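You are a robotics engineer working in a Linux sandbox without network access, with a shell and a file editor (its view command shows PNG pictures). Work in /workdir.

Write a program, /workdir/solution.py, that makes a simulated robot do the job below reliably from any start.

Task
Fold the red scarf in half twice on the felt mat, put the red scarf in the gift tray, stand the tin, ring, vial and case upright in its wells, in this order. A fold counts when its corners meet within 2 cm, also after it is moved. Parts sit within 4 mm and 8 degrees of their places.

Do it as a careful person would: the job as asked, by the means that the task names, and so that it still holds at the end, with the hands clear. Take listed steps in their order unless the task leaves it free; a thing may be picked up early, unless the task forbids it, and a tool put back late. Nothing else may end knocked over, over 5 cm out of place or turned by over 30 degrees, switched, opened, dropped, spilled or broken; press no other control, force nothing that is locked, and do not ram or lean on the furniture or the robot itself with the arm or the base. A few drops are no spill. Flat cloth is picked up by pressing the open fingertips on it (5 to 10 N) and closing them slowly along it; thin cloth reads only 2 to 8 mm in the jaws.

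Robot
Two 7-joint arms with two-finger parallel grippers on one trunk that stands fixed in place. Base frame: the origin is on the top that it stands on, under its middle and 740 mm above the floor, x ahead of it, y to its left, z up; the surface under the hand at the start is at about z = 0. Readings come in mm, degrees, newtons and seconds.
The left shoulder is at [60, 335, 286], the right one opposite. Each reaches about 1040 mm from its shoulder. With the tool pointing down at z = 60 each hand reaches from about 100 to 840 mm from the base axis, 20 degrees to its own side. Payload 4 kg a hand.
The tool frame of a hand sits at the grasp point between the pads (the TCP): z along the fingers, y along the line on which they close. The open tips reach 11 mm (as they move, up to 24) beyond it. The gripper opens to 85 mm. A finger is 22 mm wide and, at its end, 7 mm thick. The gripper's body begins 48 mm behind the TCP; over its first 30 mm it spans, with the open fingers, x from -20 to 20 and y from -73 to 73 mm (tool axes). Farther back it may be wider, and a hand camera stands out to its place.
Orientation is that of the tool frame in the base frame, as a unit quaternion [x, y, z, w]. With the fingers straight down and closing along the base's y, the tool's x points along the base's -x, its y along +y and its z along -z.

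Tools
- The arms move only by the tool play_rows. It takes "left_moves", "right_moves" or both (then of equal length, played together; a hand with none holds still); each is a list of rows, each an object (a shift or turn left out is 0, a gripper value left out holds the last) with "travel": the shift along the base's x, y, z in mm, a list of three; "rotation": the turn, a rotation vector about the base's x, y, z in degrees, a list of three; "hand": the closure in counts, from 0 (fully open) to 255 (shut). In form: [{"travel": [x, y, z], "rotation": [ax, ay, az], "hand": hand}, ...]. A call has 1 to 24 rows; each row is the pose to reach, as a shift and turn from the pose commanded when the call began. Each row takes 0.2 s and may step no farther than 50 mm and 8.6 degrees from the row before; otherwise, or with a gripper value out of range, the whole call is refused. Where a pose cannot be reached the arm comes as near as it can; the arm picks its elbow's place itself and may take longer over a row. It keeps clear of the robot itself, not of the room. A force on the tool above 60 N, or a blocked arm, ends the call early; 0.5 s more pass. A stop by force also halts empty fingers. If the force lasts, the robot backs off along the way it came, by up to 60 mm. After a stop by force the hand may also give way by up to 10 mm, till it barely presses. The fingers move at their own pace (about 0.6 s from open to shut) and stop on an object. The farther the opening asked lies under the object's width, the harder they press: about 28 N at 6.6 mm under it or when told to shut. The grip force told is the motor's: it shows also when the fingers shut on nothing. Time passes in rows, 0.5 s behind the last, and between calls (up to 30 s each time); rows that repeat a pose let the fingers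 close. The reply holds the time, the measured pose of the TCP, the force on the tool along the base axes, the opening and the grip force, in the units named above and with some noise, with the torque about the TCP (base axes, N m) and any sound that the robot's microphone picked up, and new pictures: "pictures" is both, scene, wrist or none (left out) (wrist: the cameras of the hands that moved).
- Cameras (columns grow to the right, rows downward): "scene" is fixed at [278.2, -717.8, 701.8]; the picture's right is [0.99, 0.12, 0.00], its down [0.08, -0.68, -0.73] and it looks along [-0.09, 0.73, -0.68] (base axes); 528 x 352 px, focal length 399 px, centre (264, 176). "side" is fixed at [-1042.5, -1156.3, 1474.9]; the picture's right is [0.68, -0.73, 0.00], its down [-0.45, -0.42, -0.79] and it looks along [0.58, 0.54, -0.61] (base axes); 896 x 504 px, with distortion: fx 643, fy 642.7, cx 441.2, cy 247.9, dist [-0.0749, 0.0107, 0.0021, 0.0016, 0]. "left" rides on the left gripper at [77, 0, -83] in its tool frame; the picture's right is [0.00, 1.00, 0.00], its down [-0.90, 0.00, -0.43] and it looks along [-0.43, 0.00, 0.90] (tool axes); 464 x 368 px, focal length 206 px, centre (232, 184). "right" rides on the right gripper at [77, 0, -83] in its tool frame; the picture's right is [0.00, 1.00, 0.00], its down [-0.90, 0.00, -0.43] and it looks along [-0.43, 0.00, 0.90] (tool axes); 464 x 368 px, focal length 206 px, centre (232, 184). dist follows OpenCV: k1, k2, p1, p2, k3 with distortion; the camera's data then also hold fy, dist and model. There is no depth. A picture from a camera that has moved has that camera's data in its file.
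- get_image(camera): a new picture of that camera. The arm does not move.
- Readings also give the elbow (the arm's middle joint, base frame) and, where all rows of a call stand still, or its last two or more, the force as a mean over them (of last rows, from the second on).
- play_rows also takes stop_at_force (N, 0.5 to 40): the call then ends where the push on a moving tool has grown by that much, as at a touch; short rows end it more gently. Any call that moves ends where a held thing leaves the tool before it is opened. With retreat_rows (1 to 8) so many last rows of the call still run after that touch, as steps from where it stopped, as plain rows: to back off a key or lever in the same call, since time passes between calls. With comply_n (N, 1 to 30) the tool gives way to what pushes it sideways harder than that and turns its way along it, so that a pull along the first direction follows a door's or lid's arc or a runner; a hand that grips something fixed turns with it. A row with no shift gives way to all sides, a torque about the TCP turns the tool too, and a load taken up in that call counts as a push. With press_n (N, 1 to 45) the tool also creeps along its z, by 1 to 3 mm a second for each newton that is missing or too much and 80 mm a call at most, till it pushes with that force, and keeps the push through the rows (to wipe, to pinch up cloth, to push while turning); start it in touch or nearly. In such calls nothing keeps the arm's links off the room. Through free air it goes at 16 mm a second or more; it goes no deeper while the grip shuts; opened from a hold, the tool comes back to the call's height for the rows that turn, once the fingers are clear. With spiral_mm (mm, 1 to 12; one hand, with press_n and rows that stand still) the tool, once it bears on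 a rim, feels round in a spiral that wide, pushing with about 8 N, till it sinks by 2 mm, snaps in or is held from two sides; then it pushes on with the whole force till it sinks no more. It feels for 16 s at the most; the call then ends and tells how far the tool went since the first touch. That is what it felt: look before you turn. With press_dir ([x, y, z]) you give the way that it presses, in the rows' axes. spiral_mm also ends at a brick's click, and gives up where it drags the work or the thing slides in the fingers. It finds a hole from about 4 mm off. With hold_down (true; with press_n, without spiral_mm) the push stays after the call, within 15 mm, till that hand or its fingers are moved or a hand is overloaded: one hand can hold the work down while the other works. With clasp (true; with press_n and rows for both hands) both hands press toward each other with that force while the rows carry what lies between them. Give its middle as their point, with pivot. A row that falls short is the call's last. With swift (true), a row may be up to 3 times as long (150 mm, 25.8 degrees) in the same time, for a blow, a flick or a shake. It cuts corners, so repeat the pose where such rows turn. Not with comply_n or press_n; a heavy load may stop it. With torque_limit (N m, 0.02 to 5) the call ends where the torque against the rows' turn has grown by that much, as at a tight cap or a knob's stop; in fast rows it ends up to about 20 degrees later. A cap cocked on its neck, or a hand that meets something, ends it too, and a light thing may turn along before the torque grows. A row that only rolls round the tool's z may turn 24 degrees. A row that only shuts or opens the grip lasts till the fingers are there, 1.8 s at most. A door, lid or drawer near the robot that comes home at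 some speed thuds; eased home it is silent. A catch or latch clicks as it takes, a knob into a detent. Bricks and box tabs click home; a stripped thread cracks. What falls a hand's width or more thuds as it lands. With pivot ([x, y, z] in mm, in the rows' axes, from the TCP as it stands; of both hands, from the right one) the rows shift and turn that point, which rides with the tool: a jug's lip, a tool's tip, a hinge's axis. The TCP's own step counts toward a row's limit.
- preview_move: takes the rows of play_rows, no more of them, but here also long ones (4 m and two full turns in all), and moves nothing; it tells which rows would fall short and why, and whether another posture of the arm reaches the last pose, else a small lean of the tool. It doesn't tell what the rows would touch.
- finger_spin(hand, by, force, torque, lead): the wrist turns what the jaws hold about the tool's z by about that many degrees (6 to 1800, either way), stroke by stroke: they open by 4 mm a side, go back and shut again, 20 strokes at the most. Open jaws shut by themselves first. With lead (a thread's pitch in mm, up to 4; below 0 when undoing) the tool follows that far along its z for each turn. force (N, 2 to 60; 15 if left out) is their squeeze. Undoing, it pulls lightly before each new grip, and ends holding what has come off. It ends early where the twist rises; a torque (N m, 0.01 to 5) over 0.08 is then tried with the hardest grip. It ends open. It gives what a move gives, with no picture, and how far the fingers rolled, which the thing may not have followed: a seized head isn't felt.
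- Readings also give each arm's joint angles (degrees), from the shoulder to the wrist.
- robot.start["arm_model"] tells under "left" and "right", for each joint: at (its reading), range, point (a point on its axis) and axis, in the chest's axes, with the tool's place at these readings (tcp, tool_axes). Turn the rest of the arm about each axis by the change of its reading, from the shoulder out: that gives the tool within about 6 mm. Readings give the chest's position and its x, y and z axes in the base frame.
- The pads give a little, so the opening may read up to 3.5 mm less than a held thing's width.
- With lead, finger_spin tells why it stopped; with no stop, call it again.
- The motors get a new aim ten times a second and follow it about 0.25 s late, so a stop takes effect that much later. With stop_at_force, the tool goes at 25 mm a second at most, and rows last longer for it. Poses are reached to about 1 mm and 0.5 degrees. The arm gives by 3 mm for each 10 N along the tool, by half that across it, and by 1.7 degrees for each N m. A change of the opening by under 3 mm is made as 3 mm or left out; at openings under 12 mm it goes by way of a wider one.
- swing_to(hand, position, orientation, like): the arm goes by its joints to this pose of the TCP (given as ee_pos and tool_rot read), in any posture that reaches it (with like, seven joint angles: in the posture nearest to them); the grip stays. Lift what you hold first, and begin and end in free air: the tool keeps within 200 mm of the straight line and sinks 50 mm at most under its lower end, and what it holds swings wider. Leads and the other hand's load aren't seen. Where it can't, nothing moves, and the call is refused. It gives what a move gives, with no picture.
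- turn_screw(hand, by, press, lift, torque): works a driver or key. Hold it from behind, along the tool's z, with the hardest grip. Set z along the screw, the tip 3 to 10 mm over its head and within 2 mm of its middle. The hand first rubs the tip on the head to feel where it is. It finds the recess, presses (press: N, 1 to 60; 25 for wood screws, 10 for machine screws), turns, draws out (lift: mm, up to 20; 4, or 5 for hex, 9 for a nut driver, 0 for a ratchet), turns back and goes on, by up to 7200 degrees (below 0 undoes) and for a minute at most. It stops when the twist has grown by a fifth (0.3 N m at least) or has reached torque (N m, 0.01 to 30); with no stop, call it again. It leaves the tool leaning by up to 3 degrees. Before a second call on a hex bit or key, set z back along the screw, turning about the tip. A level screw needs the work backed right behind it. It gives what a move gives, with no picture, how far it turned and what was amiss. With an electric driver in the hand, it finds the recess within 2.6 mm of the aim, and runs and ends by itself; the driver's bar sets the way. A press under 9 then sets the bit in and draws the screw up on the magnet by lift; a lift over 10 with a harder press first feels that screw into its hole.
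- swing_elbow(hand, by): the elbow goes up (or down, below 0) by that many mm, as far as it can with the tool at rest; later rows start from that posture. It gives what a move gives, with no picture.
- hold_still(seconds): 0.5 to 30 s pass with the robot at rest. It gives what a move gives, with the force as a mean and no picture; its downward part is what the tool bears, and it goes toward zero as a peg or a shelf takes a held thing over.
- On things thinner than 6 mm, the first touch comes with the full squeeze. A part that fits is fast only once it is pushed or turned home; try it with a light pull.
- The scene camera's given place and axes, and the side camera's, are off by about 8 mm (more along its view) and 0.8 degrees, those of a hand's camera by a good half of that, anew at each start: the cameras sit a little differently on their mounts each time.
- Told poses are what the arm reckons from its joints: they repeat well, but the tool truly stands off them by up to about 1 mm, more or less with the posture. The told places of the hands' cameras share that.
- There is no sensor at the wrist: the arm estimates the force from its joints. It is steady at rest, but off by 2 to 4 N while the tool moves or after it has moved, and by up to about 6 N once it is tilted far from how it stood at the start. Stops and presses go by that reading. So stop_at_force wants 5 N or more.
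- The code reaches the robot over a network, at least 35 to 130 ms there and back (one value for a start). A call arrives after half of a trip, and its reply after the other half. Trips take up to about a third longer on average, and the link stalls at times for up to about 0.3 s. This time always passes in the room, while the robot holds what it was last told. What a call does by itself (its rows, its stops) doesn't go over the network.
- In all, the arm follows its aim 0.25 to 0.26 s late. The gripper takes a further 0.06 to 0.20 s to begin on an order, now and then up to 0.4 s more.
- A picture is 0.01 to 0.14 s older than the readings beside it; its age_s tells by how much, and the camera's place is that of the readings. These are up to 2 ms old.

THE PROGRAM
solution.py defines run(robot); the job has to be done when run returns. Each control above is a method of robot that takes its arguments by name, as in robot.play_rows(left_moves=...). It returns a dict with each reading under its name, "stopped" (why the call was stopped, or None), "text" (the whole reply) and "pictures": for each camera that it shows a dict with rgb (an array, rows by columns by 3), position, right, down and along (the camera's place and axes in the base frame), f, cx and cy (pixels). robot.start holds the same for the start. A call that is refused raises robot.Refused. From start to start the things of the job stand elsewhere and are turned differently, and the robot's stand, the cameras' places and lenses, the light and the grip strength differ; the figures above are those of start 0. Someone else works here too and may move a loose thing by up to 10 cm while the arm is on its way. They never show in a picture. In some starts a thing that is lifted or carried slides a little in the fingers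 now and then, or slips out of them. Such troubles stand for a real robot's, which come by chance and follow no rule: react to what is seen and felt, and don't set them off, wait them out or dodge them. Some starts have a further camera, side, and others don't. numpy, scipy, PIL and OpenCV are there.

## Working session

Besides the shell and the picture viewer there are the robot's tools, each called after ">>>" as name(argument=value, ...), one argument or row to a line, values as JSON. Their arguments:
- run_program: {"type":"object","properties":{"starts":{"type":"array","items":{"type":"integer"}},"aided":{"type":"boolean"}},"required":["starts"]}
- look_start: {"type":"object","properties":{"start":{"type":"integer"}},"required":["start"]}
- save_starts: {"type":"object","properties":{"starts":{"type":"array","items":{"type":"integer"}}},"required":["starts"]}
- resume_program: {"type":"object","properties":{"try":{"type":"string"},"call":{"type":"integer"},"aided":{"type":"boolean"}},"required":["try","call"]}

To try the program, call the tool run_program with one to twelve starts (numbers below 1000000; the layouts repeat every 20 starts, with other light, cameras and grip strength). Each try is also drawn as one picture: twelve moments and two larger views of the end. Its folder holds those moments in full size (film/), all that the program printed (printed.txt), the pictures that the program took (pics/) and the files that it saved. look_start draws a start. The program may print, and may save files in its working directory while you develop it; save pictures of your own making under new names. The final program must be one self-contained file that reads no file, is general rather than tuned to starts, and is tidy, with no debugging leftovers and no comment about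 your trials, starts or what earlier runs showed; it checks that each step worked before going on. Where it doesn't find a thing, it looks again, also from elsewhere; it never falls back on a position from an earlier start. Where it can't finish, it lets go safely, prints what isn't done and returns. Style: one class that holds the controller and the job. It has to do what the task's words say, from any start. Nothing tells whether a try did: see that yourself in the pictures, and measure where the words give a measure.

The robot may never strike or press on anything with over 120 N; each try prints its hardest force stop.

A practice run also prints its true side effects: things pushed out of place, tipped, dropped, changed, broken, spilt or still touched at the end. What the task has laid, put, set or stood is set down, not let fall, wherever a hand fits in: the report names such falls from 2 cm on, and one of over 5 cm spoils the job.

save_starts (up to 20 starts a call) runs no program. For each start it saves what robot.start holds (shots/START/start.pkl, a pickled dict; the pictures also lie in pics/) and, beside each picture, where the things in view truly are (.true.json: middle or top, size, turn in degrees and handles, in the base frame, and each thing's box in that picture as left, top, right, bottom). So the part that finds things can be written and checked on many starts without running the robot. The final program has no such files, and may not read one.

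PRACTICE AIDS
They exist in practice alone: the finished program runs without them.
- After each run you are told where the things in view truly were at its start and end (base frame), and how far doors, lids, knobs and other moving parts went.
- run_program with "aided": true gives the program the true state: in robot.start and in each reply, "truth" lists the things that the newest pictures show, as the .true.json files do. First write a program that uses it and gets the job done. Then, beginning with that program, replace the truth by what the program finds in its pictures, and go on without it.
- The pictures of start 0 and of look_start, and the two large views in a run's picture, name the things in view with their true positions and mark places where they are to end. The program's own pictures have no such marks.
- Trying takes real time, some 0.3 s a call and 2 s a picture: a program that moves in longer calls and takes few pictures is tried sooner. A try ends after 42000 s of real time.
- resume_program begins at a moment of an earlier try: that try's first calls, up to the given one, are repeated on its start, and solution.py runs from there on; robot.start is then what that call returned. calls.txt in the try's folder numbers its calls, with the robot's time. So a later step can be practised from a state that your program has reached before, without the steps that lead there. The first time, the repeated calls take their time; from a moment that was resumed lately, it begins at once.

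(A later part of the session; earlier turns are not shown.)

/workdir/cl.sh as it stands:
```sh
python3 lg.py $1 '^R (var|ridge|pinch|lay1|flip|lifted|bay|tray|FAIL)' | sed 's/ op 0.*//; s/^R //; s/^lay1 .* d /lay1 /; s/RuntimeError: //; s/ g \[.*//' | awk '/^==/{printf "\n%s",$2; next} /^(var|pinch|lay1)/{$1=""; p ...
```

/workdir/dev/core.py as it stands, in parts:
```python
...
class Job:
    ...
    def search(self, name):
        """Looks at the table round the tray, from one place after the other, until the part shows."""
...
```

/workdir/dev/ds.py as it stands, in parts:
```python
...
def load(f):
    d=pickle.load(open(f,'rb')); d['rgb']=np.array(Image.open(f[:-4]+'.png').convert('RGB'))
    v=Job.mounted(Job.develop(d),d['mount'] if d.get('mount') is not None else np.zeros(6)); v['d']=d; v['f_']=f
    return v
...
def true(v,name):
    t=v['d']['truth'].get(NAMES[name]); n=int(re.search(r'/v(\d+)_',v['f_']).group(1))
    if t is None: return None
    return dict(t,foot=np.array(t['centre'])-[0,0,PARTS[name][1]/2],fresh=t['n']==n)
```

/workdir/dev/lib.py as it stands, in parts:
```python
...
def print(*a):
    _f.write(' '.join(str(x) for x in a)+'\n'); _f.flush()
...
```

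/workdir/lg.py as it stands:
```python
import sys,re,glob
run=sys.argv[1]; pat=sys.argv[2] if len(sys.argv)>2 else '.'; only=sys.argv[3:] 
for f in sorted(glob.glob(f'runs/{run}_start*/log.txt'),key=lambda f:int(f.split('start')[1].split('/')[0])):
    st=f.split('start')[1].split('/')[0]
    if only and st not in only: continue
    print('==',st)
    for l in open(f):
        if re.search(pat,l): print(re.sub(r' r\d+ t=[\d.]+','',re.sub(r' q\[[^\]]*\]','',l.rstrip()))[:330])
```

>>> run_program(
  starts=[1,3,180,260,300,480,540,560,100,500,580,600],
  aided=true,
)

```text
start 1: the program ran to its end; ended at 164 s after 79 calls; force stops 0; side effects: none; picture: runs/055_start1/film.png
truly, at the start (base frame, mm): red scarf middle [400.0, 353.0, 3.0], its own corners [[220.0, 533.0, 3.0], [220.0, 173.0, 3.0], [580.0, 173.0, 3.0], [580.0, 533.0, 3.0]], 100% lying open; felt mat top [460.0, 373.0, 3.0], turned 90.0 degrees; gift tray top [292.0, -37.0, 4.0], turned 90.0 degrees; hair pin tin middle [217.0, -318.0, 13.0], turned 50.0 degrees; wooden scarf ring middle [302.0, -301.0, 13.0], turned -33.0 degrees; glitter vial middle [503.0, -315.0, 21.0], turned 85.0 degrees; brooch case middle [396.0, -309.0, 15.0], turned -169.0 degrees; small wicker basket middle [566.0, -109.0, 20.0], turned -74.0 degrees; hair stick pattern card middle [619.0, -645.0, 133.0], turned -90.0 degrees; gift tray middle [292.0, -77.0, 15.0], turned -90.0 degrees; bare hair stick middle [232.0, -446.0, 22.0], turned -90.0 degrees; bare hair stick middle [232.0, -484.0, 22.0], turned -90.0 degrees; bare hair stick middle [232.0, -522.0, 22.0], turned -90.0 degrees; stick rest middle [210.0, -485.0, 11.0], turned -90.0 degrees
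truly, at the end (base frame, mm): red scarf middle [303.0, -44.0, 12.0], its own corners [[336.0, -81.0, 4.0], [328.0, -84.0, 6.0], [333.0, -75.0, 4.0], [324.0, -86.0, 4.0]], 20% lying open; felt mat top [460.0, 373.0, 3.0], turned 90.0 degrees; gift tray top [292.0, -37.0, 4.0], turned 90.0 degrees; hair pin tin middle [217.0, -318.0, 13.0], turned 50.0 degrees; wooden scarf ring middle [302.0, -301.0, 13.0], turned -33.0 degrees; glitter vial middle [503.0, -315.0, 21.0], turned 85.0 degrees; brooch case middle [396.0, -309.0, 15.0], turned -169.0 degrees; gift tray middle [292.0, -77.0, 15.0], turned -90.0 degrees; small wicker basket middle [566.0, -109.0, 20.0], turned -74.0 degrees; folded teal t-shirt middle [345.0, 768.0, 31.0], turned -89.0 degrees; folded teal t-shirt middle [355.0, 772.0, 10.0], turned -91.0 degrees

start 3: the program ran to its end; ended at 153 s after 71 calls; force stops 0; side effects: none; picture: runs/055_start3/film.png
truly, at the start (base frame, mm): red scarf middle [400.0, 353.0, 3.0], its own corners [[220.0, 533.0, 3.0], [220.0, 173.0, 3.0], [580.0, 173.0, 3.0], [580.0, 533.0, 3.0]], 100% lying open; felt mat top [460.0, 373.0, 3.0], turned 90.0 degrees; gift tray top [292.0, -37.0, 4.0], turned 90.0 degrees; hair pin tin middle [21.0, -241.0, 13.0], turned 1.0 degrees; wooden scarf ring middle [322.0, -288.0, 13.0], turned 91.0 degrees; glitter vial middle [374.0, -270.0, 21.0], turned -58.0 degrees; brooch case middle [108.0, -138.0, 15.0], turned 102.0 degrees; small wicker basket middle [523.0, -125.0, 20.0], turned -90.0 degrees; gift tray middle [292.0, -77.0, 15.0], turned -90.0 degrees; bare hair stick middle [232.0, -446.0, 22.0], turned -90.0 degrees
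truly, at the end (base frame, mm): red scarf middle [303.0, -46.0, 13.0], its own corners [[336.0, -76.0, 5.0], [334.0, -77.0, 6.0], [330.0, -80.0, 5.0], [330.0, -83.0, 9.0]], 20% lying open; felt mat top [460.0, 373.0, 3.0], turned 90.0 degrees; gift tray top [292.0, -37.0, 4.0], turned 90.0 degrees; hair pin tin middle [21.0, -241.0, 13.0], turned 1.0 degrees; wooden scarf ring middle [322.0, -288.0, 13.0], turned 91.0 degrees; glitter vial middle [374.0, -270.0, 21.0], turned -58.0 degrees; brooch case middle [108.0, -138.0, 15.0], turned 102.0 degrees; gift tray middle [292.0, -77.0, 15.0], turned -90.0 degrees; small wicker basket middle [523.0, -125.0, 20.0], turned -90.0 degrees; folded teal t-shirt middle [345.0, 768.0, 31.0], turned -89.0 degrees; folded teal t-shirt middle [355.0, 772.0, 10.0], turned -91.0 degrees

start 180: the program ran to its end; ended at 151 s after 67 calls; force stops 0; side effects: none; picture: runs/055_start180/film.png
truly, at the start (base frame, mm): red scarf middle [400.0, 353.0, 3.0], its own corners [[220.0, 533.0, 3.0], [220.0, 173.0, 3.0], [580.0, 173.0, 3.0], [580.0, 533.0, 3.0]], 100% lying open; felt mat top [460.0, 373.0, 3.0], turned 90.0 degrees; gift tray top [292.0, -38.0, 4.0], turned 90.0 degrees; hair pin tin middle [81.0, -224.0, 13.0], turned -163.0 degrees; wooden scarf ring middle [187.0, -309.0, 13.0], turned 4.0 degrees; glitter vial middle [101.0, -143.0, 21.0], turned -26.0 degrees; brooch case middle [392.0, -306.0, 15.0], turned -133.0 degrees; small wicker basket middle [504.0, -79.0, 20.0], turned -91.0 degrees; gift tray middle [292.0, -78.0, 15.0], turned -90.0 degrees
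truly, at the end (base frame, mm): red scarf middle [307.0, -47.0, 12.0], its own corners [[336.0, -84.0, 4.0], [338.0, -75.0, 6.0], [332.0, -78.0, 4.0], [334.0, -79.0, 6.0]], 20% lying open; felt mat top [460.0, 373.0, 3.0], turned 90.0 degrees; gift tray top [292.0, -38.0, 4.0], turned 90.0 degrees; hair pin tin middle [81.0, -224.0, 13.0], turned -163.0 degrees; wooden scarf ring middle [187.0, -309.0, 13.0], turned 4.0 degrees; glitter vial middle [101.0, -143.0, 21.0], turned -26.0 degrees; brooch case middle [392.0, -306.0, 15.0], turned -133.0 degrees; gift tray middle [292.0, -78.0, 15.0], turned -90.0 degrees; small wicker basket middle [504.0, -79.0, 20.0], turned -91.0 degrees; folded teal t-shirt middle [345.0, 768.0, 31.0], turned -89.0 degrees; folded teal t-shirt middle [355.0, 772.0, 10.0], turned -91.0 degrees

start 260: the program ran to its end; ended at 174 s after 80 calls; force stops 0; side effects: none; picture: runs/055_start260/film.png
truly, at the start (base frame, mm): red scarf middle [400.0, 353.0, 3.0], its own corners [[220.0, 533.0, 3.0], [220.0, 173.0, 3.0], [580.0, 173.0, 3.0], [580.0, 533.0, 3.0]], 100% lying open; felt mat top [460.0, 373.0, 3.0], turned 90.0 degrees; gift tray top [292.0, -37.0, 4.0], turned 90.0 degrees; hair pin tin middle [81.0, -224.0, 13.0], turned -163.0 degrees; wooden scarf ring middle [187.0, -309.0, 13.0], turned 4.0 degrees; glitter vial middle [101.0, -143.0, 21.0], turned -26.0 degrees; brooch case middle [392.0, -306.0, 15.0], turned -133.0 degrees; small wicker basket middle [504.0, -78.0, 20.0], turned -91.0 degrees; gift tray middle [292.0, -77.0, 15.0], turned -90.0 degrees; bare hair stick middle [232.0, -446.0, 22.0], turned -90.0 degrees
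truly, at the end (base frame, mm): red scarf middle [300.0, -43.0, 13.0], its own corners [[343.0, -73.0, 7.0], [331.0, -76.0, 8.0], [339.0, -96.0, 4.0], [329.0, -86.0, 9.0]], 20% lying open; felt mat top [460.0, 373.0, 3.0], turned 90.0 degrees; gift tray top [292.0, -37.0, 4.0], turned 90.0 degrees; hair pin tin middle [81.0, -224.0, 13.0], turned -163.0 degrees; wooden scarf ring middle [187.0, -309.0, 13.0], turned 4.0 degrees; glitter vial middle [101.0, -143.0, 21.0], turned -26.0 degrees; brooch case middle [392.0, -306.0, 15.0], turned -133.0 degrees; gift tray middle [292.0, -77.0, 15.0], turned -90.0 degrees; small wicker basket middle [504.0, -78.0, 20.0], turned -91.0 degrees; folded teal t-shirt middle [345.0, 768.0, 31.0], turned -89.0 degrees; folded teal t-shirt middle [355.0, 772.0, 10.0], turned -91.0 degrees

start 300: the program ran to its end; ended at 158 s after 71 calls; force stops 0; side effects: none; picture: runs/055_start300/film.png
truly, at the start (base frame, mm): red scarf middle [400.0, 353.0, 3.0], its own corners [[220.0, 533.0, 3.0], [220.0, 173.0, 3.0], [580.0, 173.0, 3.0], [580.0, 533.0, 3.0]], 100% lying open; felt mat top [460.0, 373.0, 3.0], turned 90.0 degrees; gift tray top [292.0, -38.0, 4.0], turned 90.0 degrees; hair pin tin middle [81.0, -224.0, 13.0], turned -163.0 degrees; wooden scarf ring middle [187.0, -309.0, 13.0], turned 4.0 degrees; glitter vial middle [101.0, -143.0, 21.0], turned -26.0 degrees; brooch case middle [392.0, -306.0, 15.0], turned -133.0 degrees; small wicker basket middle [504.0, -79.0, 20.0], turned -91.0 degrees; gift tray middle [292.0, -78.0, 15.0], turned -90.0 degrees; bare hair stick middle [232.0, -447.0, 22.0], turned -90.0 degrees
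truly, at the end (base frame, mm): red scarf middle [303.0, -44.0, 11.0], its own corners [[340.0, -77.0, 8.0], [339.0, -77.0, 9.0], [340.0, -76.0, 6.0], [330.0, -91.0, 7.0]], 21% lying open; felt mat top [460.0, 373.0, 3.0], turned 90.0 degrees; gift tray top [292.0, -38.0, 4.0], turned 90.0 degrees; hair pin tin middle [81.0, -224.0, 13.0], turned -163.0 degrees; wooden scarf ring middle [187.0, -309.0, 13.0], turned 4.0 degrees; glitter vial middle [101.0, -143.0, 21.0], turned -26.0 degrees; brooch case middle [392.0, -306.0, 15.0], turned -133.0 degrees; gift tray middle [292.0, -78.0, 15.0], turned -90.0 degrees; small wicker basket middle [504.0, -79.0, 20.0], turned -91.0 degrees; folded teal t-shirt middle [345.0, 768.0, 31.0], turned -89.0 degrees; folded teal t-shirt middle [355.0, 772.0, 10.0], turned -91.0 degrees

start 480: the program ran to its end; ended at 157 s after 69 calls; force stops 0; side effects: none; picture: runs/055_start480/film.png
truly, at the start (base frame, mm): red scarf middle [400.0, 353.0, 3.0], its own corners [[220.0, 533.0, 3.0], [220.0, 173.0, 3.0], [580.0, 173.0, 3.0], [580.0, 533.0, 3.0]], 100% lying open; felt mat top [460.0, 373.0, 3.0], turned 90.0 degrees; gift tray top [292.0, -37.0, 4.0], turned 90.0 degrees; hair pin tin middle [81.0, -224.0, 13.0], turned -163.0 degrees; wooden scarf ring middle [187.0, -309.0, 13.0], turned 4.0 degrees; glitter vial middle [101.0, -143.0, 21.0], turned -26.0 degrees; brooch case middle [392.0, -306.0, 15.0], turned -133.0 degrees; small wicker basket middle [504.0, -78.0, 20.0], turned -91.0 degrees; gift tray middle [292.0, -77.0, 15.0], turned -90.0 degrees; bare hair stick middle [232.0, -446.0, 22.0], turned -90.0 degrees
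truly, at the end (base frame, mm): red scarf middle [306.0, -47.0, 12.0], its own corners [[338.0, -74.0, 4.0], [337.0, -75.0, 5.0], [336.0, -76.0, 5.0], [329.0, -87.0, 4.0]], 20% lying open; felt mat top [460.0, 373.0, 3.0], turned 90.0 degrees; gift tray top [292.0, -37.0, 4.0], turned 90.0 degrees; hair pin tin middle [81.0, -224.0, 13.0], turned -163.0 degrees; wooden scarf ring middle [187.0, -309.0, 13.0], turned 4.0 degrees; glitter vial middle [101.0, -143.0, 21.0], turned -26.0 degrees; brooch case middle [392.0, -306.0, 15.0], turned -133.0 degrees; gift tray middle [292.0, -77.0, 15.0], turned -90.0 degrees; small wicker basket middle [504.0, -78.0, 20.0], turned -91.0 degrees; folded teal t-shirt middle [345.0, 768.0, 31.0], turned -89.0 degrees; folded teal t-shirt middle [355.0, 772.0, 10.0], turned -91.0 degrees

start 540: the program ran to its end; ended at 169 s after 71 calls; force stops 0; side effects: none; picture: runs/055_start540/film.png
truly, at the start (base frame, mm): red scarf middle [400.0, 353.0, 3.0], its own corners [[220.0, 533.0, 3.0], [220.0, 173.0, 3.0], [580.0, 173.0, 3.0], [580.0, 533.0, 3.0]], 100% lying open; felt mat top [460.0, 373.0, 3.0], turned 90.0 degrees; gift tray top [292.0, -37.0, 4.0], turned 90.0 degrees; hair pin tin middle [81.0, -224.0, 13.0], turned -163.0 degrees; wooden scarf ring middle [187.0, -309.0, 13.0], turned 4.0 degrees; glitter vial middle [101.0, -143.0, 21.0], turned -26.0 degrees; brooch case middle [392.0, -306.0, 15.0], turned -133.0 degrees; small wicker basket middle [504.0, -78.0, 20.0], turned -91.0 degrees; gift tray middle [292.0, -77.0, 15.0], turned -90.0 degrees; bare hair stick middle [232.0, -446.0, 22.0], turned -90.0 degrees; bare hair stick middle [232.0, -484.0, 22.0], turned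 -90.0 degrees
truly, at the end (base frame, mm): red scarf middle [309.0, -50.0, 12.0], its own corners [[341.0, -78.0, 4.0], [338.0, -78.0, 5.0], [335.0, -81.0, 4.0], [338.0, -78.0, 4.0]], 19% lying open; felt mat top [460.0, 373.0, 3.0], turned 90.0 degrees; gift tray top [292.0, -37.0, 4.0], turned 90.0 degrees; hair pin tin middle [81.0, -224.0, 13.0], turned -163.0 degrees; wooden scarf ring middle [187.0, -309.0, 13.0], turned 4.0 degrees; glitter vial middle [101.0, -143.0, 21.0], turned -26.0 degrees; brooch case middle [392.0, -306.0, 15.0], turned -133.0 degrees; gift tray middle [292.0, -77.0, 15.0], turned -90.0 degrees; small wicker basket middle [504.0, -78.0, 20.0], turned -91.0 degrees; folded teal t-shirt middle [345.0, 768.0, 31.0], turned -89.0 degrees; folded teal t-shirt middle [355.0, 772.0, 10.0], turned -91.0 degrees

start 560: the program ran to its end; ended at 184 s after 85 calls; force stops 0; side effects: none; picture: runs/055_start560/film.png
truly, at the start (base frame, mm): red scarf middle [400.0, 353.0, 3.0], its own corners [[220.0, 533.0, 3.0], [220.0, 173.0, 3.0], [580.0, 173.0, 3.0], [580.0, 533.0, 3.0]], 100% lying open; felt mat top [460.0, 373.0, 3.0], turned 90.0 degrees; gift tray top [292.0, -38.0, 4.0], turned 90.0 degrees; hair pin tin middle [81.0, -224.0, 13.0], turned -163.0 degrees; wooden scarf ring middle [187.0, -309.0, 13.0], turned 4.0 degrees; glitter vial middle [101.0, -143.0, 21.0], turned -26.0 degrees; brooch case middle [392.0, -306.0, 15.0], turned -133.0 degrees; small wicker basket middle [504.0, -79.0, 20.0], turned -91.0 degrees; gift tray middle [292.0, -78.0, 15.0], turned -90.0 degrees; bare hair stick middle [232.0, -447.0, 22.0], turned -90.0 degrees
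truly, at the end (base frame, mm): red scarf middle [302.0, -51.0, 16.0], its own corners [[327.0, -83.0, 4.0], [284.0, -25.0, 11.0], [324.0, -84.0, 4.0], [327.0, -81.0, 4.0]], 19% lying open; felt mat top [460.0, 373.0, 3.0], turned 90.0 degrees; gift tray top [292.0, -38.0, 4.0], turned 90.0 degrees; hair pin tin middle [81.0, -224.0, 13.0], turned -163.0 degrees; wooden scarf ring middle [187.0, -309.0, 13.0], turned 4.0 degrees; glitter vial middle [101.0, -143.0, 21.0], turned -26.0 degrees; brooch case middle [392.0, -306.0, 15.0], turned -133.0 degrees; gift tray middle [292.0, -78.0, 15.0], turned -90.0 degrees; small wicker basket middle [504.0, -79.0, 20.0], turned -91.0 degrees; folded teal t-shirt middle [345.0, 768.0, 31.0], turned -89.0 degrees; folded teal t-shirt middle [355.0, 772.0, 10.0], turned -91.0 degrees

start 100: the program ran to its end; ended at 153 s after 68 calls; force stops 0; side effects: none; picture: runs/055_start100/film.png
truly, at the start (base frame, mm): red scarf middle [400.0, 353.0, 3.0], its own corners [[220.0, 533.0, 3.0], [220.0, 173.0, 3.0], [580.0, 173.0, 3.0], [580.0, 533.0, 3.0]], 100% lying open; felt mat top [460.0, 373.0, 3.0], turned 90.0 degrees; gift tray top [292.0, -37.0, 4.0], turned 90.0 degrees; hair pin tin middle [81.0, -224.0, 13.0], turned -163.0 degrees; wooden scarf ring middle [187.0, -309.0, 13.0], turned 4.0 degrees; glitter vial middle [101.0, -143.0, 21.0], turned -26.0 degrees; brooch case middle [392.0, -306.0, 15.0], turned -133.0 degrees; small wicker basket middle [504.0, -78.0, 20.0], turned -91.0 degrees; gift tray middle [292.0, -77.0, 15.0], turned -90.0 degrees
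truly, at the end (base frame, mm): red scarf middle [303.0, -45.0, 11.0], its own corners [[336.0, -79.0, 7.0], [329.0, -83.0, 4.0], [331.0, -82.0, 4.0], [325.0, -87.0, 4.0]], 21% lying open; felt mat top [460.0, 373.0, 3.0], turned 90.0 degrees; gift tray top [292.0, -37.0, 4.0], turned 90.0 degrees; hair pin tin middle [81.0, -224.0, 13.0], turned -163.0 degrees; wooden scarf ring middle [187.0, -309.0, 13.0], turned 4.0 degrees; glitter vial middle [101.0, -143.0, 21.0], turned -26.0 degrees; brooch case middle [392.0, -306.0, 15.0], turned -133.0 degrees; gift tray middle [292.0, -77.0, 15.0], turned -90.0 degrees; small wicker basket middle [504.0, -78.0, 20.0], turned -91.0 degrees; folded teal t-shirt middle [345.0, 768.0, 31.0], turned -89.0 degrees; folded teal t-shirt middle [355.0, 772.0, 10.0], turned -91.0 degrees

start 500: the program ran to its end; ended at 149 s after 67 calls; force stops 0; side effects: none; picture: runs/055_start500/film.png
truly, at the start (base frame, mm): red scarf middle [400.0, 353.0, 3.0], its own corners [[220.0, 533.0, 3.0], [220.0, 173.0, 3.0], [580.0, 173.0, 3.0], [580.0, 533.0, 3.0]], 100% lying open; felt mat top [460.0, 373.0, 3.0], turned 90.0 degrees; gift tray top [292.0, -37.0, 4.0], turned 90.0 degrees; hair pin tin middle [81.0, -224.0, 13.0], turned -163.0 degrees; wooden scarf ring middle [187.0, -309.0, 13.0], turned 4.0 degrees; glitter vial middle [101.0, -143.0, 21.0], turned -26.0 degrees; brooch case middle [392.0, -306.0, 15.0], turned -133.0 degrees; small wicker basket middle [504.0, -78.0, 20.0], turned -91.0 degrees; gift tray middle [292.0, -77.0, 15.0], turned -90.0 degrees
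truly, at the end (base frame, mm): red scarf middle [305.0, -49.0, 14.0], its own corners [[340.0, -83.0, 4.0], [333.0, -83.0, 4.0], [335.0, -84.0, 4.0], [337.0, -82.0, 4.0]], 20% lying open; felt mat top [460.0, 373.0, 3.0], turned 90.0 degrees; gift tray top [292.0, -37.0, 4.0], turned 90.0 degrees; hair pin tin middle [81.0, -224.0, 13.0], turned -163.0 degrees; wooden scarf ring middle [187.0, -309.0, 13.0], turned 4.0 degrees; glitter vial middle [101.0, -143.0, 21.0], turned -26.0 degrees; brooch case middle [392.0, -306.0, 15.0], turned -133.0 degrees; gift tray middle [292.0, -77.0, 15.0], turned -90.0 degrees; small wicker basket middle [504.0, -78.0, 20.0], turned -91.0 degrees; folded teal t-shirt middle [345.0, 768.0, 31.0], turned -89.0 degrees; folded teal t-shirt middle [355.0, 772.0, 10.0], turned -91.0 degrees

start 580: the program ran to its end; ended at 151 s after 66 calls; force stops 0; side effects: none; picture: runs/055_start580/film.png
truly, at the start (base frame, mm): red scarf middle [400.0, 353.0, 3.0], its own corners [[220.0, 533.0, 3.0], [220.0, 173.0, 3.0], [580.0, 173.0, 3.0], [580.0, 533.0, 3.0]], 100% lying open; felt mat top [460.0, 373.0, 3.0], turned 90.0 degrees; gift tray top [292.0, -37.0, 4.0], turned 90.0 degrees; hair pin tin middle [81.0, -224.0, 13.0], turned -163.0 degrees; wooden scarf ring middle [187.0, -309.0, 13.0], turned 4.0 degrees; glitter vial middle [101.0, -143.0, 21.0], turned -26.0 degrees; brooch case middle [392.0, -306.0, 15.0], turned -133.0 degrees; small wicker basket middle [504.0, -78.0, 20.0], turned -91.0 degrees; gift tray middle [292.0, -77.0, 15.0], turned -90.0 degrees; bare hair stick middle [232.0, -446.0, 22.0], turned -90.0 degrees
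truly, at the end (base frame, mm): red scarf middle [303.0, -44.0, 13.0], its own corners [[337.0, -72.0, 6.0], [331.0, -78.0, 7.0], [328.0, -84.0, 4.0], [332.0, -80.0, 6.0]], 20% lying open; felt mat top [460.0, 373.0, 3.0], turned 90.0 degrees; gift tray top [292.0, -37.0, 4.0], turned 90.0 degrees; hair pin tin middle [81.0, -224.0, 13.0], turned -163.0 degrees; wooden scarf ring middle [187.0, -309.0, 13.0], turned 4.0 degrees; glitter vial middle [101.0, -143.0, 21.0], turned -26.0 degrees; brooch case middle [392.0, -306.0, 15.0], turned -133.0 degrees; gift tray middle [292.0, -77.0, 15.0], turned -90.0 degrees; small wicker basket middle [504.0, -78.0, 20.0], turned -91.0 degrees; folded teal t-shirt middle [345.0, 768.0, 31.0], turned -89.0 degrees; folded teal t-shirt middle [355.0, 772.0, 10.0], turned -91.0 degrees

start 600: the program ran to its end; ended at 151 s after 67 calls; force stops 0; side effects: none; picture: runs/055_start600/film.png
truly, at the start (base frame, mm): red scarf middle [400.0, 353.0, 3.0], its own corners [[220.0, 533.0, 3.0], [220.0, 173.0, 3.0], [580.0, 173.0, 3.0], [580.0, 533.0, 3.0]], 100% lying open; felt mat top [460.0, 373.0, 3.0], turned 90.0 degrees; gift tray top [292.0, -38.0, 4.0], turned 90.0 degrees; hair pin tin middle [81.0, -224.0, 13.0], turned -163.0 degrees; wooden scarf ring middle [187.0, -309.0, 13.0], turned 4.0 degrees; glitter vial middle [101.0, -143.0, 21.0], turned -26.0 degrees; brooch case middle [392.0, -306.0, 15.0], turned -133.0 degrees; small wicker basket middle [504.0, -79.0, 20.0], turned -91.0 degrees; gift tray middle [292.0, -78.0, 15.0], turned -90.0 degrees; bare hair stick middle [232.0, -447.0, 22.0], turned -90.0 degrees; bare hair stick middle [232.0, -485.0, 22.0], turned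 -90.0 degrees; stick rest middle [210.0, -485.0, 11.0], turned -90.0 degrees; bare hair stick middle [232.0, -523.0, 22.0], turned -90.0 degrees; hair stick pattern card middle [619.0, -645.0, 133.0], turned -90.0 degrees
truly, at the end (base frame, mm): red scarf middle [299.0, -44.0, 13.0], its own corners [[347.0, -76.0, 12.0], [326.0, -87.0, 10.0], [325.0, -81.0, 8.0], [319.0, -91.0, 10.0]], 20% lying open; felt mat top [460.0, 373.0, 3.0], turned 90.0 degrees; gift tray top [292.0, -38.0, 4.0], turned 90.0 degrees; hair pin tin middle [81.0, -224.0, 13.0], turned -163.0 degrees; wooden scarf ring middle [187.0, -309.0, 13.0], turned 4.0 degrees; glitter vial middle [101.0, -143.0, 21.0], turned -26.0 degrees; brooch case middle [392.0, -306.0, 15.0], turned -133.0 degrees; gift tray middle [292.0, -78.0, 15.0], turned -90.0 degrees; small wicker basket middle [504.0, -79.0, 20.0], turned -91.0 degrees; folded teal t-shirt middle [345.0, 768.0, 31.0], turned -89.0 degrees; folded teal t-shirt middle [355.0, 772.0, 10.0], turned -91.0 degrees
```

```bash
cd /workdir; sh cl.sh 055
```

```text
1 18.4 15.9; l5.9 r1.4 r2.7 [1.7, 1.7]; [-12,2] [-13,2];
   flip [[-2,7],[-11,9],[2,6],[-10,0]] z [4,3,3,4] max 13 top 33
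   lifted 0 w2.9 [[4,3],[-2,-2],[5,5],[-6,-6]] z [58,57,57,57] max 16 top 94 bay [-76,106,-94,80]
   tray [[6,0],[-2,-2],[3,6],[-6,-4]] z [4,6,4,4] max 14 top 39
3 12.0 15.2; l4.9 r3.7 [1.5, 1.5]; [-6,6] [-1,6];
   flip [[1,2],[1,5],[0,-1],[-8,3]] z [4,3,3,4] max 9 top 39
   lifted 0 w2.8 [[2,2],[1,1],[-1,-1],[-3,-3]] z [59,57,58,62] max 8 top 97 bay [-75,106,-94,76]
   tray [[4,3],[2,2],[-2,-1],[-2,-4]] z [5,6,5,9] max 10 top 41
100 19.3 20.6; l6.7 r4.9 [1.6, 1.6]; [0,1] [-13,0];
   flip [[0,3],[-12,5],[-4,3],[-13,-1]] z [4,3,4,4] max 14 top 26
   lifted 0 w2.9 [[4,6],[0,-2],[1,2],[-5,-4]] z [55,49,52,52] max 14 top 89 bay [-78,104,-94,80]
   tray [[6,4],[-1,0],[1,1],[-5,-4]] z [7,4,4,4] max 14 top 38
180 15.8 17.3; l8.5 r2.8 [1.4, 1.4]; [-12,8] [-1,7];
   flip [[-2,3],[2,7],[1,-1],[-2,5]] z [5,3,3,5] max 8 top 25
   lifted 0 w2.9 [[-1,-1],[3,3],[-1,-1],[0,0]] z [54,51,51,54] max 6 top 90 bay [-77,105,-99,76]
   tray [[1,-5],[3,4],[-3,1],[-1,0]] z [4,6,4,6] max 9 top 40
260 16.0 16.2; l0.7 r0.8 l6.6 r13.9 [1.6, 1.6]; [-3,6] [-1,10];
   flip [[2,14],[-9,14],[-18,-4],[-17,10]] z [3,3,3,4] max 27 top 31
   lifted 0 w2.9 [[7,12],[0,5],[1,-15],[-7,-2]] z [59,58,55,60] max 28 top 91 bay [-75,97,-94,78]
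   tray [[8,10],[-4,7],[4,-13],[-6,-3]] z [7,8,4,9] max 24 top 40
300 14.1 14.7; l6.3 r2.7 [1.6, 1.6]; [-7,6] [-3,5];
   flip [[-2,5],[-1,10],[0,5],[-15,-1]] z [4,3,4,4] max 18 top 27
   lifted 0 w2.9 [[2,2],[4,3],[4,4],[-10,-9]] z [58,56,56,58] max 18 top 94 bay [-78,102,-94,81]
   tray [[3,3],[2,3],[3,4],[-7,-11]] z [8,9,6,7] max 18 top 47
480 17.0 16.5; l5.8 r5.6 [1.6, 1.6]; [-9,5] [-6,5];
   flip [[0,6],[-5,8],[-1,3],[-13,-1]] z [4,3,4,4] max 15 top 29
   lifted 0 w2.8 [[4,4],[3,3],[2,2],[-8,-8]] z [55,55,55,57] max 17 top 97 bay [-74,103,-98,76]
   tray [[3,4],[2,3],[1,2],[-6,-9]] z [4,5,5,4] max 16 top 43
500 21.7 22.5; l5.8 r5.3 [1.8, 1.8]; [-7,5] [-7,5];
   flip [[-1,3],[-8,7],[-3,1],[-4,5]] z [5,3,4,4] max 8 top 26
   lifted 0 w2.8 [[2,1],[-1,-1],[-1,-1],[1,1]] z [49,49,49,49] max 4 top 86 bay [-75,105,-99,74]
   tray [[4,0],[-3,0],[-1,-1],[1,1]] z [4,4,4,4] max 7 top 46
540 16.3 16.1; l6.2 r3.3 [1.7, 1.7]; [-10,7] [-3,8];
   flip [[-3,3],[-3,8],[-3,-1],[-4,5]] z [5,3,4,4] max 9 top 26
   lifted 0 w2.6 [[0,0],[1,2],[-2,-2],[0,0]] z [56,54,55,56] max 5 top 99 bay [-68,105,-101,72]
   tray [[3,1],[0,1],[-3,-2],[0,1]] z [4,5,4,4] max 7 top 44
560 16.4 17.5; l6.4 r2.4 [1.5, 1.5]; [-11,7] [-2,7];
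   flip [[-2,3],[-1,7],[0,-1],[-2,5]] z [5,3,4,4] max 8 top 26
   lifted 1 w2.4 [[-16,15],[48,-44],[-18,13],[-16,15]] z [57,3,55,56] max 102 top 95
   lifted 0 w2.4 [[-2,0],[6,0],[-2,0],[0,1]] z [57,52,58,57] max 10 top 98 bay [-82,107,-112,75]
   tray [[12,-15],[-32,43],[8,-16],[12,-13]] z [4,11,4,4] max 73 top 60
580 29.9 33.3; l6.2 r5.7 [1.6, 1.6]; [-7,6] [-7,5];
   flip [[0,7],[-12,7],[-10,-1],[-10,6]] z [4,3,4,4] max 13 top 26
   lifted 0 w2.8 [[5,5],[0,0],[-4,-5],[-1,-1]] z [52,50,50,52] max 14 top 88 bay [-77,105,-95,77]
   tray [[5,6],[-1,0],[-4,-6],[0,-2]] z [6,7,4,6] max 15 top 45
600 22.0 21.9; l4.6 r4.5 [1.7, 1.7]; [2,-1] [-11,-1];
   flip [[1,12],[-14,5],[-9,2],[-20,-2]] z [11,3,4,4] max 26 top 42
   lifted 0 w2.4 [[10,10],[-2,-2],[0,0],[-8,-8]] z [64,53,53,56] max 28 top 89 bay [-79,101,-94,81]
   tray [[18,8],[-3,-3],[-4,3],[-10,-7]] z [12,10,8,10] max 32 top 43
```

```bash
cd /workdir
for r in 052 055; do python3 lg.py $r '^R (plough|lifted)' | sed 's/ op .*//; s/^R //' | awk '/^==/{printf "\n%s",$2; next} /^plough/{printf " %s z%s top%s",$2,$4,$8; next} {printf " ->%s %s;",$2,$3}'; done; echo; grep -E 'plough|shut|take_c|stow' runs/055_start560/log.txt | sed 's/ q\[[^]]*\]//g' | cut -c1-170 | tail -26
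```

```text
1 ->deeper 1.7;
3 [[7,4],[-11,-13],[-4,-6],[-3,-6]] z[3,4,3,4] top41 ->0 w2.8;
100 [[11,11],[4,5],[-6,-6],[19,18]] z[4,4,4,12] top31 ->0 w1.9;
180 ->deeper 2.2; [[-2,1],[10,7],[3,7],[-14,-11]] z[5,4,4,10] top36 ->1 w2.5; [[-7,-5],[7,7],[-2,0],[-8,-22]] z[4,3,5,11] top36 ->0 w2.9;
260
300
460 [[6,5],[5,2],[-2,-3],[3,3]] z[7,3,4,4] top37 ->1 w2.7; [[20,18],[18,17],[8,10],[14,15]] z[12,4,6,8] top40 ->0 w2.3;
480 [[13,14],[7,8],[-5,-2],[9,12]] z[11,3,4,10] top38 ->0 w2.4;
500 [[4,8],[-7,-6],[-7,-14],[-5,-2]] z[5,3,3,5] top31 ->1 w2.4; [[27,19],[12,15],[5,13],[18,17]] z[14,3,4,6] top33 ->1 w2.1; [[46,19],[27,22],[18,22],[38,16]] z[11,4,5,6] top35 ->1 w2.1;
520 [[4,4],[0,1],[-4,-3],[0,0]] z[3,3,4,4] top39 ->0 w3.2;
540 [[-9,-8],[15,11],[0,-1],[-1,10]] z[48,3,4,29] top48 ->1 w2.0; [[-9,-26],[-3,-19],[2,-34],[-10,-16]] z[60,3,5,38] top60 ->1 w2.3; [[3,7],[22,14],[14,12],[8,21]] z[60,3,4,39] top60 ->1 w2.3;
560 [[5,4],[-10,-10],[-4,-5],[-2,-3]] z[6,7,3,4] top37 ->0 w2.9;
1 [[4,2],[-1,-3],[6,4],[-5,-8]] z[6,5,5,5] top42 ->0 w2.9;
3 [[6,2],[5,1],[3,-1],[1,-3]] z[7,5,5,10] top44 ->0 w2.8;
100 [[6,0],[1,-7],[3,-4],[-4,-10]] z[8,4,4,5] top43 ->0 w2.9;
180 [[3,-2],[8,3],[4,-1],[4,-1]] z[8,6,5,8] top46 ->0 w2.9;
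260 [[12,8],[5,1],[6,-19],[-2,-6]] z[6,5,3,7] top40 ->0 w2.9;
300 [[7,2],[8,3],[8,4],[-5,-9]] z[7,5,6,7] top43 ->0 w2.9;
480 [[7,4],[7,3],[5,1],[-5,-8]] z[6,6,6,7] top47 ->0 w2.8;
500 [[4,0],[1,-2],[2,-2],[4,0]] z[5,4,5,4] top43 ->0 w2.8;
540 [[1,3],[3,5],[-1,1],[1,3]] z[8,6,6,7] top50 ->0 w2.6;
560 [[4,0],[23,-17],[2,-1],[4,0]] z[6,3,4,5] top45 ->1 w2.4; [[-5,-7],[0,-5],[-5,-7],[-3,-5]] z[7,4,7,7] top49 ->0 w2.4;
580 [[6,4],[1,-1],[-3,-6],[0,-2]] z[6,4,5,6] top44 ->0 w2.8;
600 [[9,7],[-3,-5],[-2,-3],[-10,-11]] z[17,5,6,8] top45 ->0 w2.4;
[57 shut ] r52 t=132.4 r[402.5,215.1,28.9] F[4,-4,13] w5.5 g3
[58 shut ] r14 t=133.8 r[401.9,215.7,28.8] F[4,-3,10] w5.3 g2 S[[402,214,6],[423,195,3],[400,212,4],[402,214,5]] top45 op0.21
[59 shut ] r14 t=135.2 r[401.3,215.7,29.2] F[4,-2,7] w4.4 g2 S[[401,214,6],[423,195,3],[400,213,4],[402,214,5]] top45 op0.21
[60 shut ] r16 t=136.5 r[399.6,215.4,29.2] F[3,-2,5] w2.4 g22 S[[399,214,6],[423,195,3],[398,213,5],[399,215,5]] top44 op0.21
[61 take_corners ] r22 t=138.7 r[358.7,254.1,80.2] F[0,0,0] w2.4 g20 S[[359,253,57],[422,194,3],[357,251,56],[359,253,56]] top95 op0.23
[63 take_corners ] r22 t=142.0 r[418.1,197.3,33.0] F[0,0,0] w2.4 g21 S[[418,196,10],[443,174,3],[416,195,8],[418,197,9]] top48 op0.2
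[64 take_corners ] r9 t=143.2 r[417.7,198.4,33.2] F[0,1,0] w25.3 g0 S[[421,192,8],[443,174,3],[419,192,5],[421,194,6]] top47 op0.2
[65 take_corners ] r5 t=144.2 r[417.6,197.9,99.8] F[1,0,-1] w25.3 g0 S[[422,190,4],[443,174,3],[420,190,4],[421,191,4]] top41 op0.21
[68 plough ] r2 t=148.8 r[440.3,181.4,60.0] F[1,0,0] w64.5 g0
[69 plough ] r2 t=149.5 r[440.3,182.5,27.8] F[1,1,-1] w64.5 g0
[70 plough ] r9 t=151.6 r[443.0,179.2,22.1] F[-1,-7,11] w68.0 g5 S[[422,190,4],[443,174,3],[420,190,4],[421,191,4]] top42 op0.2
[71 plough ] r30 t=154.9 r[392.1,236.2,28.8] F[3,-4,12] w4.0 g3 S[[384,227,7],[389,229,4],[384,227,7],[386,229,7]] top49 op0.17
R plough [[-5,-7],[0,-5],[-5,-7],[-3,-5]] z [7,4,7,7] max 6 top 49 op 0.17
[72 shut ] r54 t=160.5 r[392.1,236.2,28.8] F[3,-4,12] w4.0 g3
[73 shut ] r14 t=161.8 r[392.0,236.2,28.9] F[3,-4,10] w4.0 g2
[74 shut ] r13 t=163.2 r[391.7,236.2,29.0] F[4,-2,7] w3.5 g2 S[[384,227,7],[389,229,4],[383,227,7],[385,229,7]] top49 op0.17
[75 shut ] r19 t=164.5 r[389.9,236.7,28.9] F[2,0,5] w2.4 g20 S[[382,227,7],[387,230,4],[381,227,8],[383,229,7]] top49 op0.17
[76 take_corners ] r24 t=166.7 r[347.4,274.8,79.5] F[0,0,-2] w2.4 g21 S[[339,266,57],[347,266,52],[339,266,58],[341,268,57]] top98 op0.13
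[78 stow_scarf ] r19 t=169.8 r[305.8,317.1,270.4] F[0,1,-2] w2.4 g21 S[[299,311,247],[328,321,145],[298,311,247],[300,313,247]] top285 op0.12
[79 stow_scarf ] r24 t=172.7 r[210.1,45.7,269.6] F[0,0,0] w2.4 g20 S[[202,37,247],[231,38,144],[202,37,248],[204,39,247]] top288 op0.12
[80 stow_scarf ] r11 t=174.3 r[210.5,46.2,269.3] F[0,1,-1] w2.4 g21 S[[202,37,247],[230,40,144],[202,37,248],[204,39,247]] top288 op0.12
[81 stow_scarf ] r35 t=178.4 r[330.0,-74.2,32.1] F[1,0,0] w2.4 g22 S[[322,-83,10],[285,-26,11],[321,-83,11],[323,-81,10]] top63 op0.17
[82 stow_scarf ] r9 t=179.8 r[331.0,-73.6,32.1] F[0,0,0] w25.5 g0 S[[326,-83,7],[284,-26,11],[323,-83,6],[326,-81,6]] top61 op0.18
[83 stow_scarf ] r6 t=180.9 r[322.9,-66.7,110.5] F[1,1,-1] w25.5 g0 S[[327,-83,4],[284,-25,11],[324,-84,4],[327,-81,4]] top60 op0.19
[84 stow_scarf ] r2 t=183.0 r[292.7,-34.3,219.8] F[-1,-1,0] w85.1 g0
[85 stow_scarf ] r1 t=183.7 r[292.7,-34.3,220.1] F[-1,-1,-1] w85.1 g0
```

```bash
cd /workdir && cat > dev/asym.py <<'E'
import re,glob,sys,numpy as np
R={'l':[],'r':[]}
for r in sys.argv[1:]:
  for f in sorted(glob.glob(f'/workdir/runs/{r}_start*/log.txt')):
    T=open(f).read(); L=T.split('\n')
    m=re.search(r'R lay1 .* d (\[.*?\]) (\[.*?\])',T)
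    if not m or T.count('R ridge')!=2: continue
    d={'l':eval(m.group(1)),'r':eval(m.group(2))}
    S0=np.array(eval(re.search(r' S(\[\[.*?\]\]) top',T).group(1))); c=S0.mean(0)
    i=next(k for k,l in enumerate(L) if ' squeeze ]' in l); j=next(k for k,l in enumerate(L) if l.startswith('R pinch'))
    rid=dict((a[0],float(b)) for a,b in re.findall(r'R ridge (\w+) (\S+)',T))
    for h in 'lr':
        def P(l):
            g=re.search(rf' {h}(\[.*?\]) F(\[.*?\]) w([\d.]+)',l); return g and (np.array(eval(g.group(1)))-c,eval(g.group(2)),float(g.group(3)))
        seq=[P(l) for l in L[i-2:j] if P(l)]
        R[h].append([int(r),int(f.split('start')[1].split('/')[0]),d[h][0],seq[0][0][0],seq[1][0][0],seq[2][0][0],seq[3][0][0],seq[-1][0][0],rid[h],seq[1][1][0],c[1]])
np.set_printoptions(suppress=True,precision=2,linewidth=150)
for h in 'lr':
    A=np.array(R[h]); print(h,len(A),'mean',A[:,2:].mean(0),'\n sd',A[:,2:].std(0)); print(' corr',np.corrcoef(A[:,2:].T)[0],'\n slope',[round(np.polyfit(A[:,k],A[:,2],1)[0],1) for k in range(3,10)])
    print(' hist',sorted(A[:,2].astype(int).tolist()))
E
python3 dev/asym.py 039 040 051 052 055
```

```text
l 46 mean [ -7.41   0.12   1.2    1.44   1.     0.18   5.99  -5.5  342.13] 
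 sd [ 3.8   0.78  0.85  1.09  1.28  0.93  1.09  1.85 52.04]
 corr [ 1.   -0.06 -0.06  0.13  0.36  0.12 -0.44 -0.1   0.03] 
 slope [np.float64(-0.3), np.float64(-0.3), np.float64(0.5), np.float64(1.1), np.float64(0.5), np.float64(-1.5), np.float64(-0.2)]
 hist [-13, -12, -12, -12, -12, -11, -11, -11, -11, -11, -11, -10, -10, -10, -10, -10, -10, -10, -10, -10, -9, -9, -9, -8, -8, -7, -7, -7, -7, -6, -6, -6, -5, -5, -5, -4, -4, -3, -3, -3, -2, -2, -1, 0, 0, 2]
r 46 mean [ -3.85   0.09   1.59   2.97   1.57   0.83   4.2   -5.24 342.13] 
 sd [ 4.82  0.72  1.    1.4   1.19  1.11  1.05  2.07 52.04]
 corr [ 1.   -0.29 -0.26 -0.12 -0.21 -0.04  0.   -0.07 -0.04] 
 slope [np.float64(-1.9), np.float64(-1.3), np.float64(-0.4), np.float64(-0.9), np.float64(-0.2), np.float64(0.0), np.float64(-0.2)]
 hist [-15, -13, -12, -11, -11, -11, -10, -9, -9, -8, -7, -7, -7, -7, -6, -5, -5, -5, -4, -4, -4, -4, -3, -3, -3, -3, -3, -2, -2, -2, -1, -1, -1, 0, 0, 0, 0, 0, 0, 1, 1, 1, 3, 4, 4, 7]
```

```bash
cd /workdir
grep -lE 'left the tool' runs/0{27,39}_start*/log.txt | while read f; do echo == $f; grep -E -B2 -A3 '(pick|seat|in_hand) .*left the tool' $f | sed 's/ q\[[^]]*\]//g; s/ S\[\[.*\]\] top[0-9]* op[0-9.]*//; s/; the commanded.*//' | cut -c1-200; done | head -60; grep -h 'R in_hand' runs/039_start*/log.txt | awk '{print $3,$8}' | tr '\n' ' '; ls shots | head -30 | tr '\n' ' '; cat tbl.py
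```

```text
== runs/027_start0/log.txt
R in_hand ring seen [-0.2,0.8,0.0,0.0,0.0,0.0] 1.0 true [0.1,0.3,-0.0] tilt 0 yaw 2.0
[120 seat ] r3 t=237.7 r[314.0,-183.5,84.4] F[1,0,0] w28.8 g2 ring[310,-187,26]y-15t24
[121 seat ] r1 t=238.3 r[314.6,-184.3,81.2] F[2,0,-1] w24.8 g0 ring[308,-185,21]y-14t0 stopped in row 1 (right hand): the held thing left the tool
[122 in_hand ] r1 t=239.1 r[314.6,-184.3,81.2] F[2,0,-1] w24.8 g0
[123 stand ] r1 t=240.3 r[314.6,-184.4,81.1] F[2,0,-1] w40.0 g0
[124 stand ] r1 t=241.5 r[314.6,-184.2,106.6] F[3,0,0] w40.0 g0
== runs/027_start4/log.txt
[90 in_hand ] r1 t=193.2 r[565.9,-610.0,79.2] F[-1,0,-1] w50.0 g21
R in_hand tin seen [1.9,5.9,0.0,0.0,0.0,0.0] 0.24 true [0.1,1.4,-10.4] tilt 1 yaw 147.0
[91 seat ] r6 t=195.4 r[413.7,-513.6,81.0] F[0,0,0] w40.8 g0 tin[445,-559,13]y147t0 tray[287,-376,15]y-91t0 stopped in row 7 (right hand): the held thing left the tool
[92 stand ] r1 t=196.2 r[414.0,-513.3,81.1] F[0,0,0] w58.5 g0
[93 stand ] r1 t=197.4 r[413.6,-513.5,106.3] F[0,-1,0] w58.5 g0
[94 stand ] r1 t=198.3 r[414.0,-513.5,114.5] F[-1,-1,0] w58.5 g0
== runs/027_start738/log.txt
[38 pick ] r2 t=83.1 r[373.2,-302.9,29.9] F[2,1,1] w66.0 g0
[39 pick ] r1 t=84.2 r[373.5,-302.2,30.1] F[2,0,1] w49.7 g18 tin[372,-303,13]y-98t0
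[40 pick ] r1 t=85.4 r[373.4,-303.5,80.7] F[1,0,-1] w42.8 g0 tin[371,-305,13]y-100t0 stopped in row 3 (right hand): the held thing left the tool
[41 in_hand ] r1 t=86.2 r[373.4,-303.6,80.5] F[1,0,0] w42.8 g0
[42 pick ] r1 t=87.5 r[373.3,-303.6,80.5] F[1,0,0] w66.0 g0
[43 pick ] r1 t=88.4 r[373.6,-303.2,140.3] F[2,2,0] w66.0 g0
== runs/027_start9/log.txt
[137 pick ] r2 t=268.9 r[466.2,-745.6,30.7] F[1,1,1] w60.4 g0
[138 pick ] r1 t=270.1 r[466.0,-745.9,31.6] F[1,0,3] w43.2 g24 case[466,-746,15]y-92t0
[139 pick ] r1 t=271.3 r[465.9,-744.7,80.4] F[2,-2,1] w37.2 g0 case[465,-746,15]y-92t0 stopped in row 3 (right hand): the held thing left the tool
[140 in_hand ] r1 t=272.1 r[465.9,-744.6,80.5] F[2,-2,1] w37.2 g0
[141 pick ] r1 t=273.3 r[465.8,-744.6,80.4] F[2,-2,1] w60.4 g0
[142 pick ] r1 t=274.3 r[465.5,-745.1,140.4] F[2,0,1] w60.4 g0
== runs/039_start1/log.txt
== runs/039_start18/log.txt
tin [-0.4,1.7,-0.3] tin [0.3,0.7,0.3] tin [0.2,0.2,-0.0] tin [0.7,-0.1,-0.4] tin [0.1,0.9,-0.7] tin [0.9,0.1,-0.0] tin [-0.2,-0.9,-0.5] tin [-0.8,0.0,0.2] ring [-1.8,1.0,0.4] ring [-2.0,-0.7,-0.3] vial [-0.0,-0.5,-0.1] vial [-0.6,-0.3,-0.1] case [-0.2,0.7,0.3] case [-0.4,-0.5,-1.7] tin [0.3,0.7,0.3] tin [0.6,-0.5,0.4] tin [-0.0,0.6,0.3] tin [-0.2,-0.1,-0.3] tin [0.3,-0.9,0.1] tin [-0.9,-0.4,0.2] ring [0.0,-0.2,-0.0] ring [-0.4,-0.3,-0.2] vial [-0.1,0.2,0.1] vial [0.1,-0.0,-0.1] case [-0.3,-0.4,0.3] case [-0.5,0.0,-0.1] tin [-0.1,0.8,0.3] tin [0.5,0.1,0.6] tin [0.1,0.6,-0.1] tin [-0.0,0.1,0.5] ring [-0.7,0.5,-0.1] ring [-1.4,-0.7,-0.1] vial [0.2,0.3,0.2] vial [0.8,0.1,-0.4] case [-0.8,-0.3,0.2] case [-0.8,0.1,-0.1] tin [0.3,-0.7,-0.0] tin [1.4,-0.6,-0.4] ring [0.3,0.2,-0.6] ring [0.6,-0.3,-0.6] vial [0.0,-0.8,0.3] vial [0.8,-0.6,-0.1] case [-0.2,-0.1,1.1] case [1.1,-0.7,0.3] 0 1 10 11 12 13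 14 15 16 17 18 19 2 3 4 5 6 7 8 9 import json,pickle,sys
for s in range(20):
    d=pickle.load(open(f'shots/{s}/start.pkl','rb'))
    th={}
    for c in ['scene','side','left','right']:
        try: t=json.load(open(f'shots/{s}/pics/000_{c}.true.json'))
        except: continue
        for x in t['things']:
            th[x['name']+('_top' if 'top' in x else '')]=x
    print('==',s,list(d['pictures']),d['left_ee_pos'],d['right_ee_pos'],d['pictures']['scene']['position'],d['pictures']['scene']['f'], d['chest position'])
    for k,x in th.items():
        print('   ',k,x.get('centre',x.get('top')),x.get('size',x.get('corners')),x.get('yaw'))
```

```bash
cd /workdir && cat > /tmp/t.py <<'E'
import json,numpy as np
P=dict(tin='hair pin tin',ring='wooden scarf ring',vial='glitter vial',case='brooch case')
for s in range(20):
    th={}
    for c in ['scene','side','left','right']:
        try: t=json.load(open(f'shots/{s}/pics/000_{c}.true.json'))
        except: continue
        for x in t['things']:
            if 'centre' in x: th[(x['name'],tuple(np.round(x['centre'],-1)))]=x
    T=[x for x in th.values() if x['name']=='gift tray'][0]; tc=np.array(T['centre'][:2])
    out=f"{s} tray{tc.astype(int).tolist()}"
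    for k,n in P.items():
        p=[x for x in th.values() if x['name']==n]
        if not p: out+=f' {k}?'; continue
        p=p[0]; c=np.array(p['centre'][:2]); best=(999,'')
        for x in th.values():
            if x is p or 'size' not in x or x['centre'][2]<-20: continue
            a=np.radians(x['yaw']); d=c-x['centre'][:2]; l=np.abs([d@[np.cos(a),np.sin(a)],d@[-np.sin(a),np.cos(a)]])-np.array(x['size'][:2])/2
            best=min(best,(round(np.linalg.norm(np.maximum(l,0))-p['size'][0]/2),x['name'].split()[-1]))
        out+=f" {k}{(c-tc).astype(int).tolist()}{best[0]}{best[1]}"
    print(out.replace(', ',','))
E
python3 /tmp/t.py
```

```text
0 tray[292,-77] tin[-211,-147]45vial ring[-105,-232]66tray vial[-191,-66]38tin case[100,-229]52basket
1 tray[292,-77] tin[-75,-241]39ring ring[10,-224]36tin vial[211,-238]27basket case[104,-232]51ring
2 tray[292,-277] tin[253,-256]57basket ring[-130,-265]70rest vial[78,-225]38case case[10,-254]36vial
3 tray[292,-77] tin[-271,-164]79case ring[30,-211]26vial vial[82,-193]25ring case[-184,-61]53trayTraceback (most recent call last):
  File "/tmp/t.py", line 10, in <module>
    T=[x for x in th.values() if x['name']=='gift tray'][0]; tc=np.array(T['centre'][:2])
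      ~~~~~~~~~~~~~~~~~~~~~~~~~~~~~~~~~~~~~~~~~~~~~~~~~~^^^
IndexError: list index out of range
```

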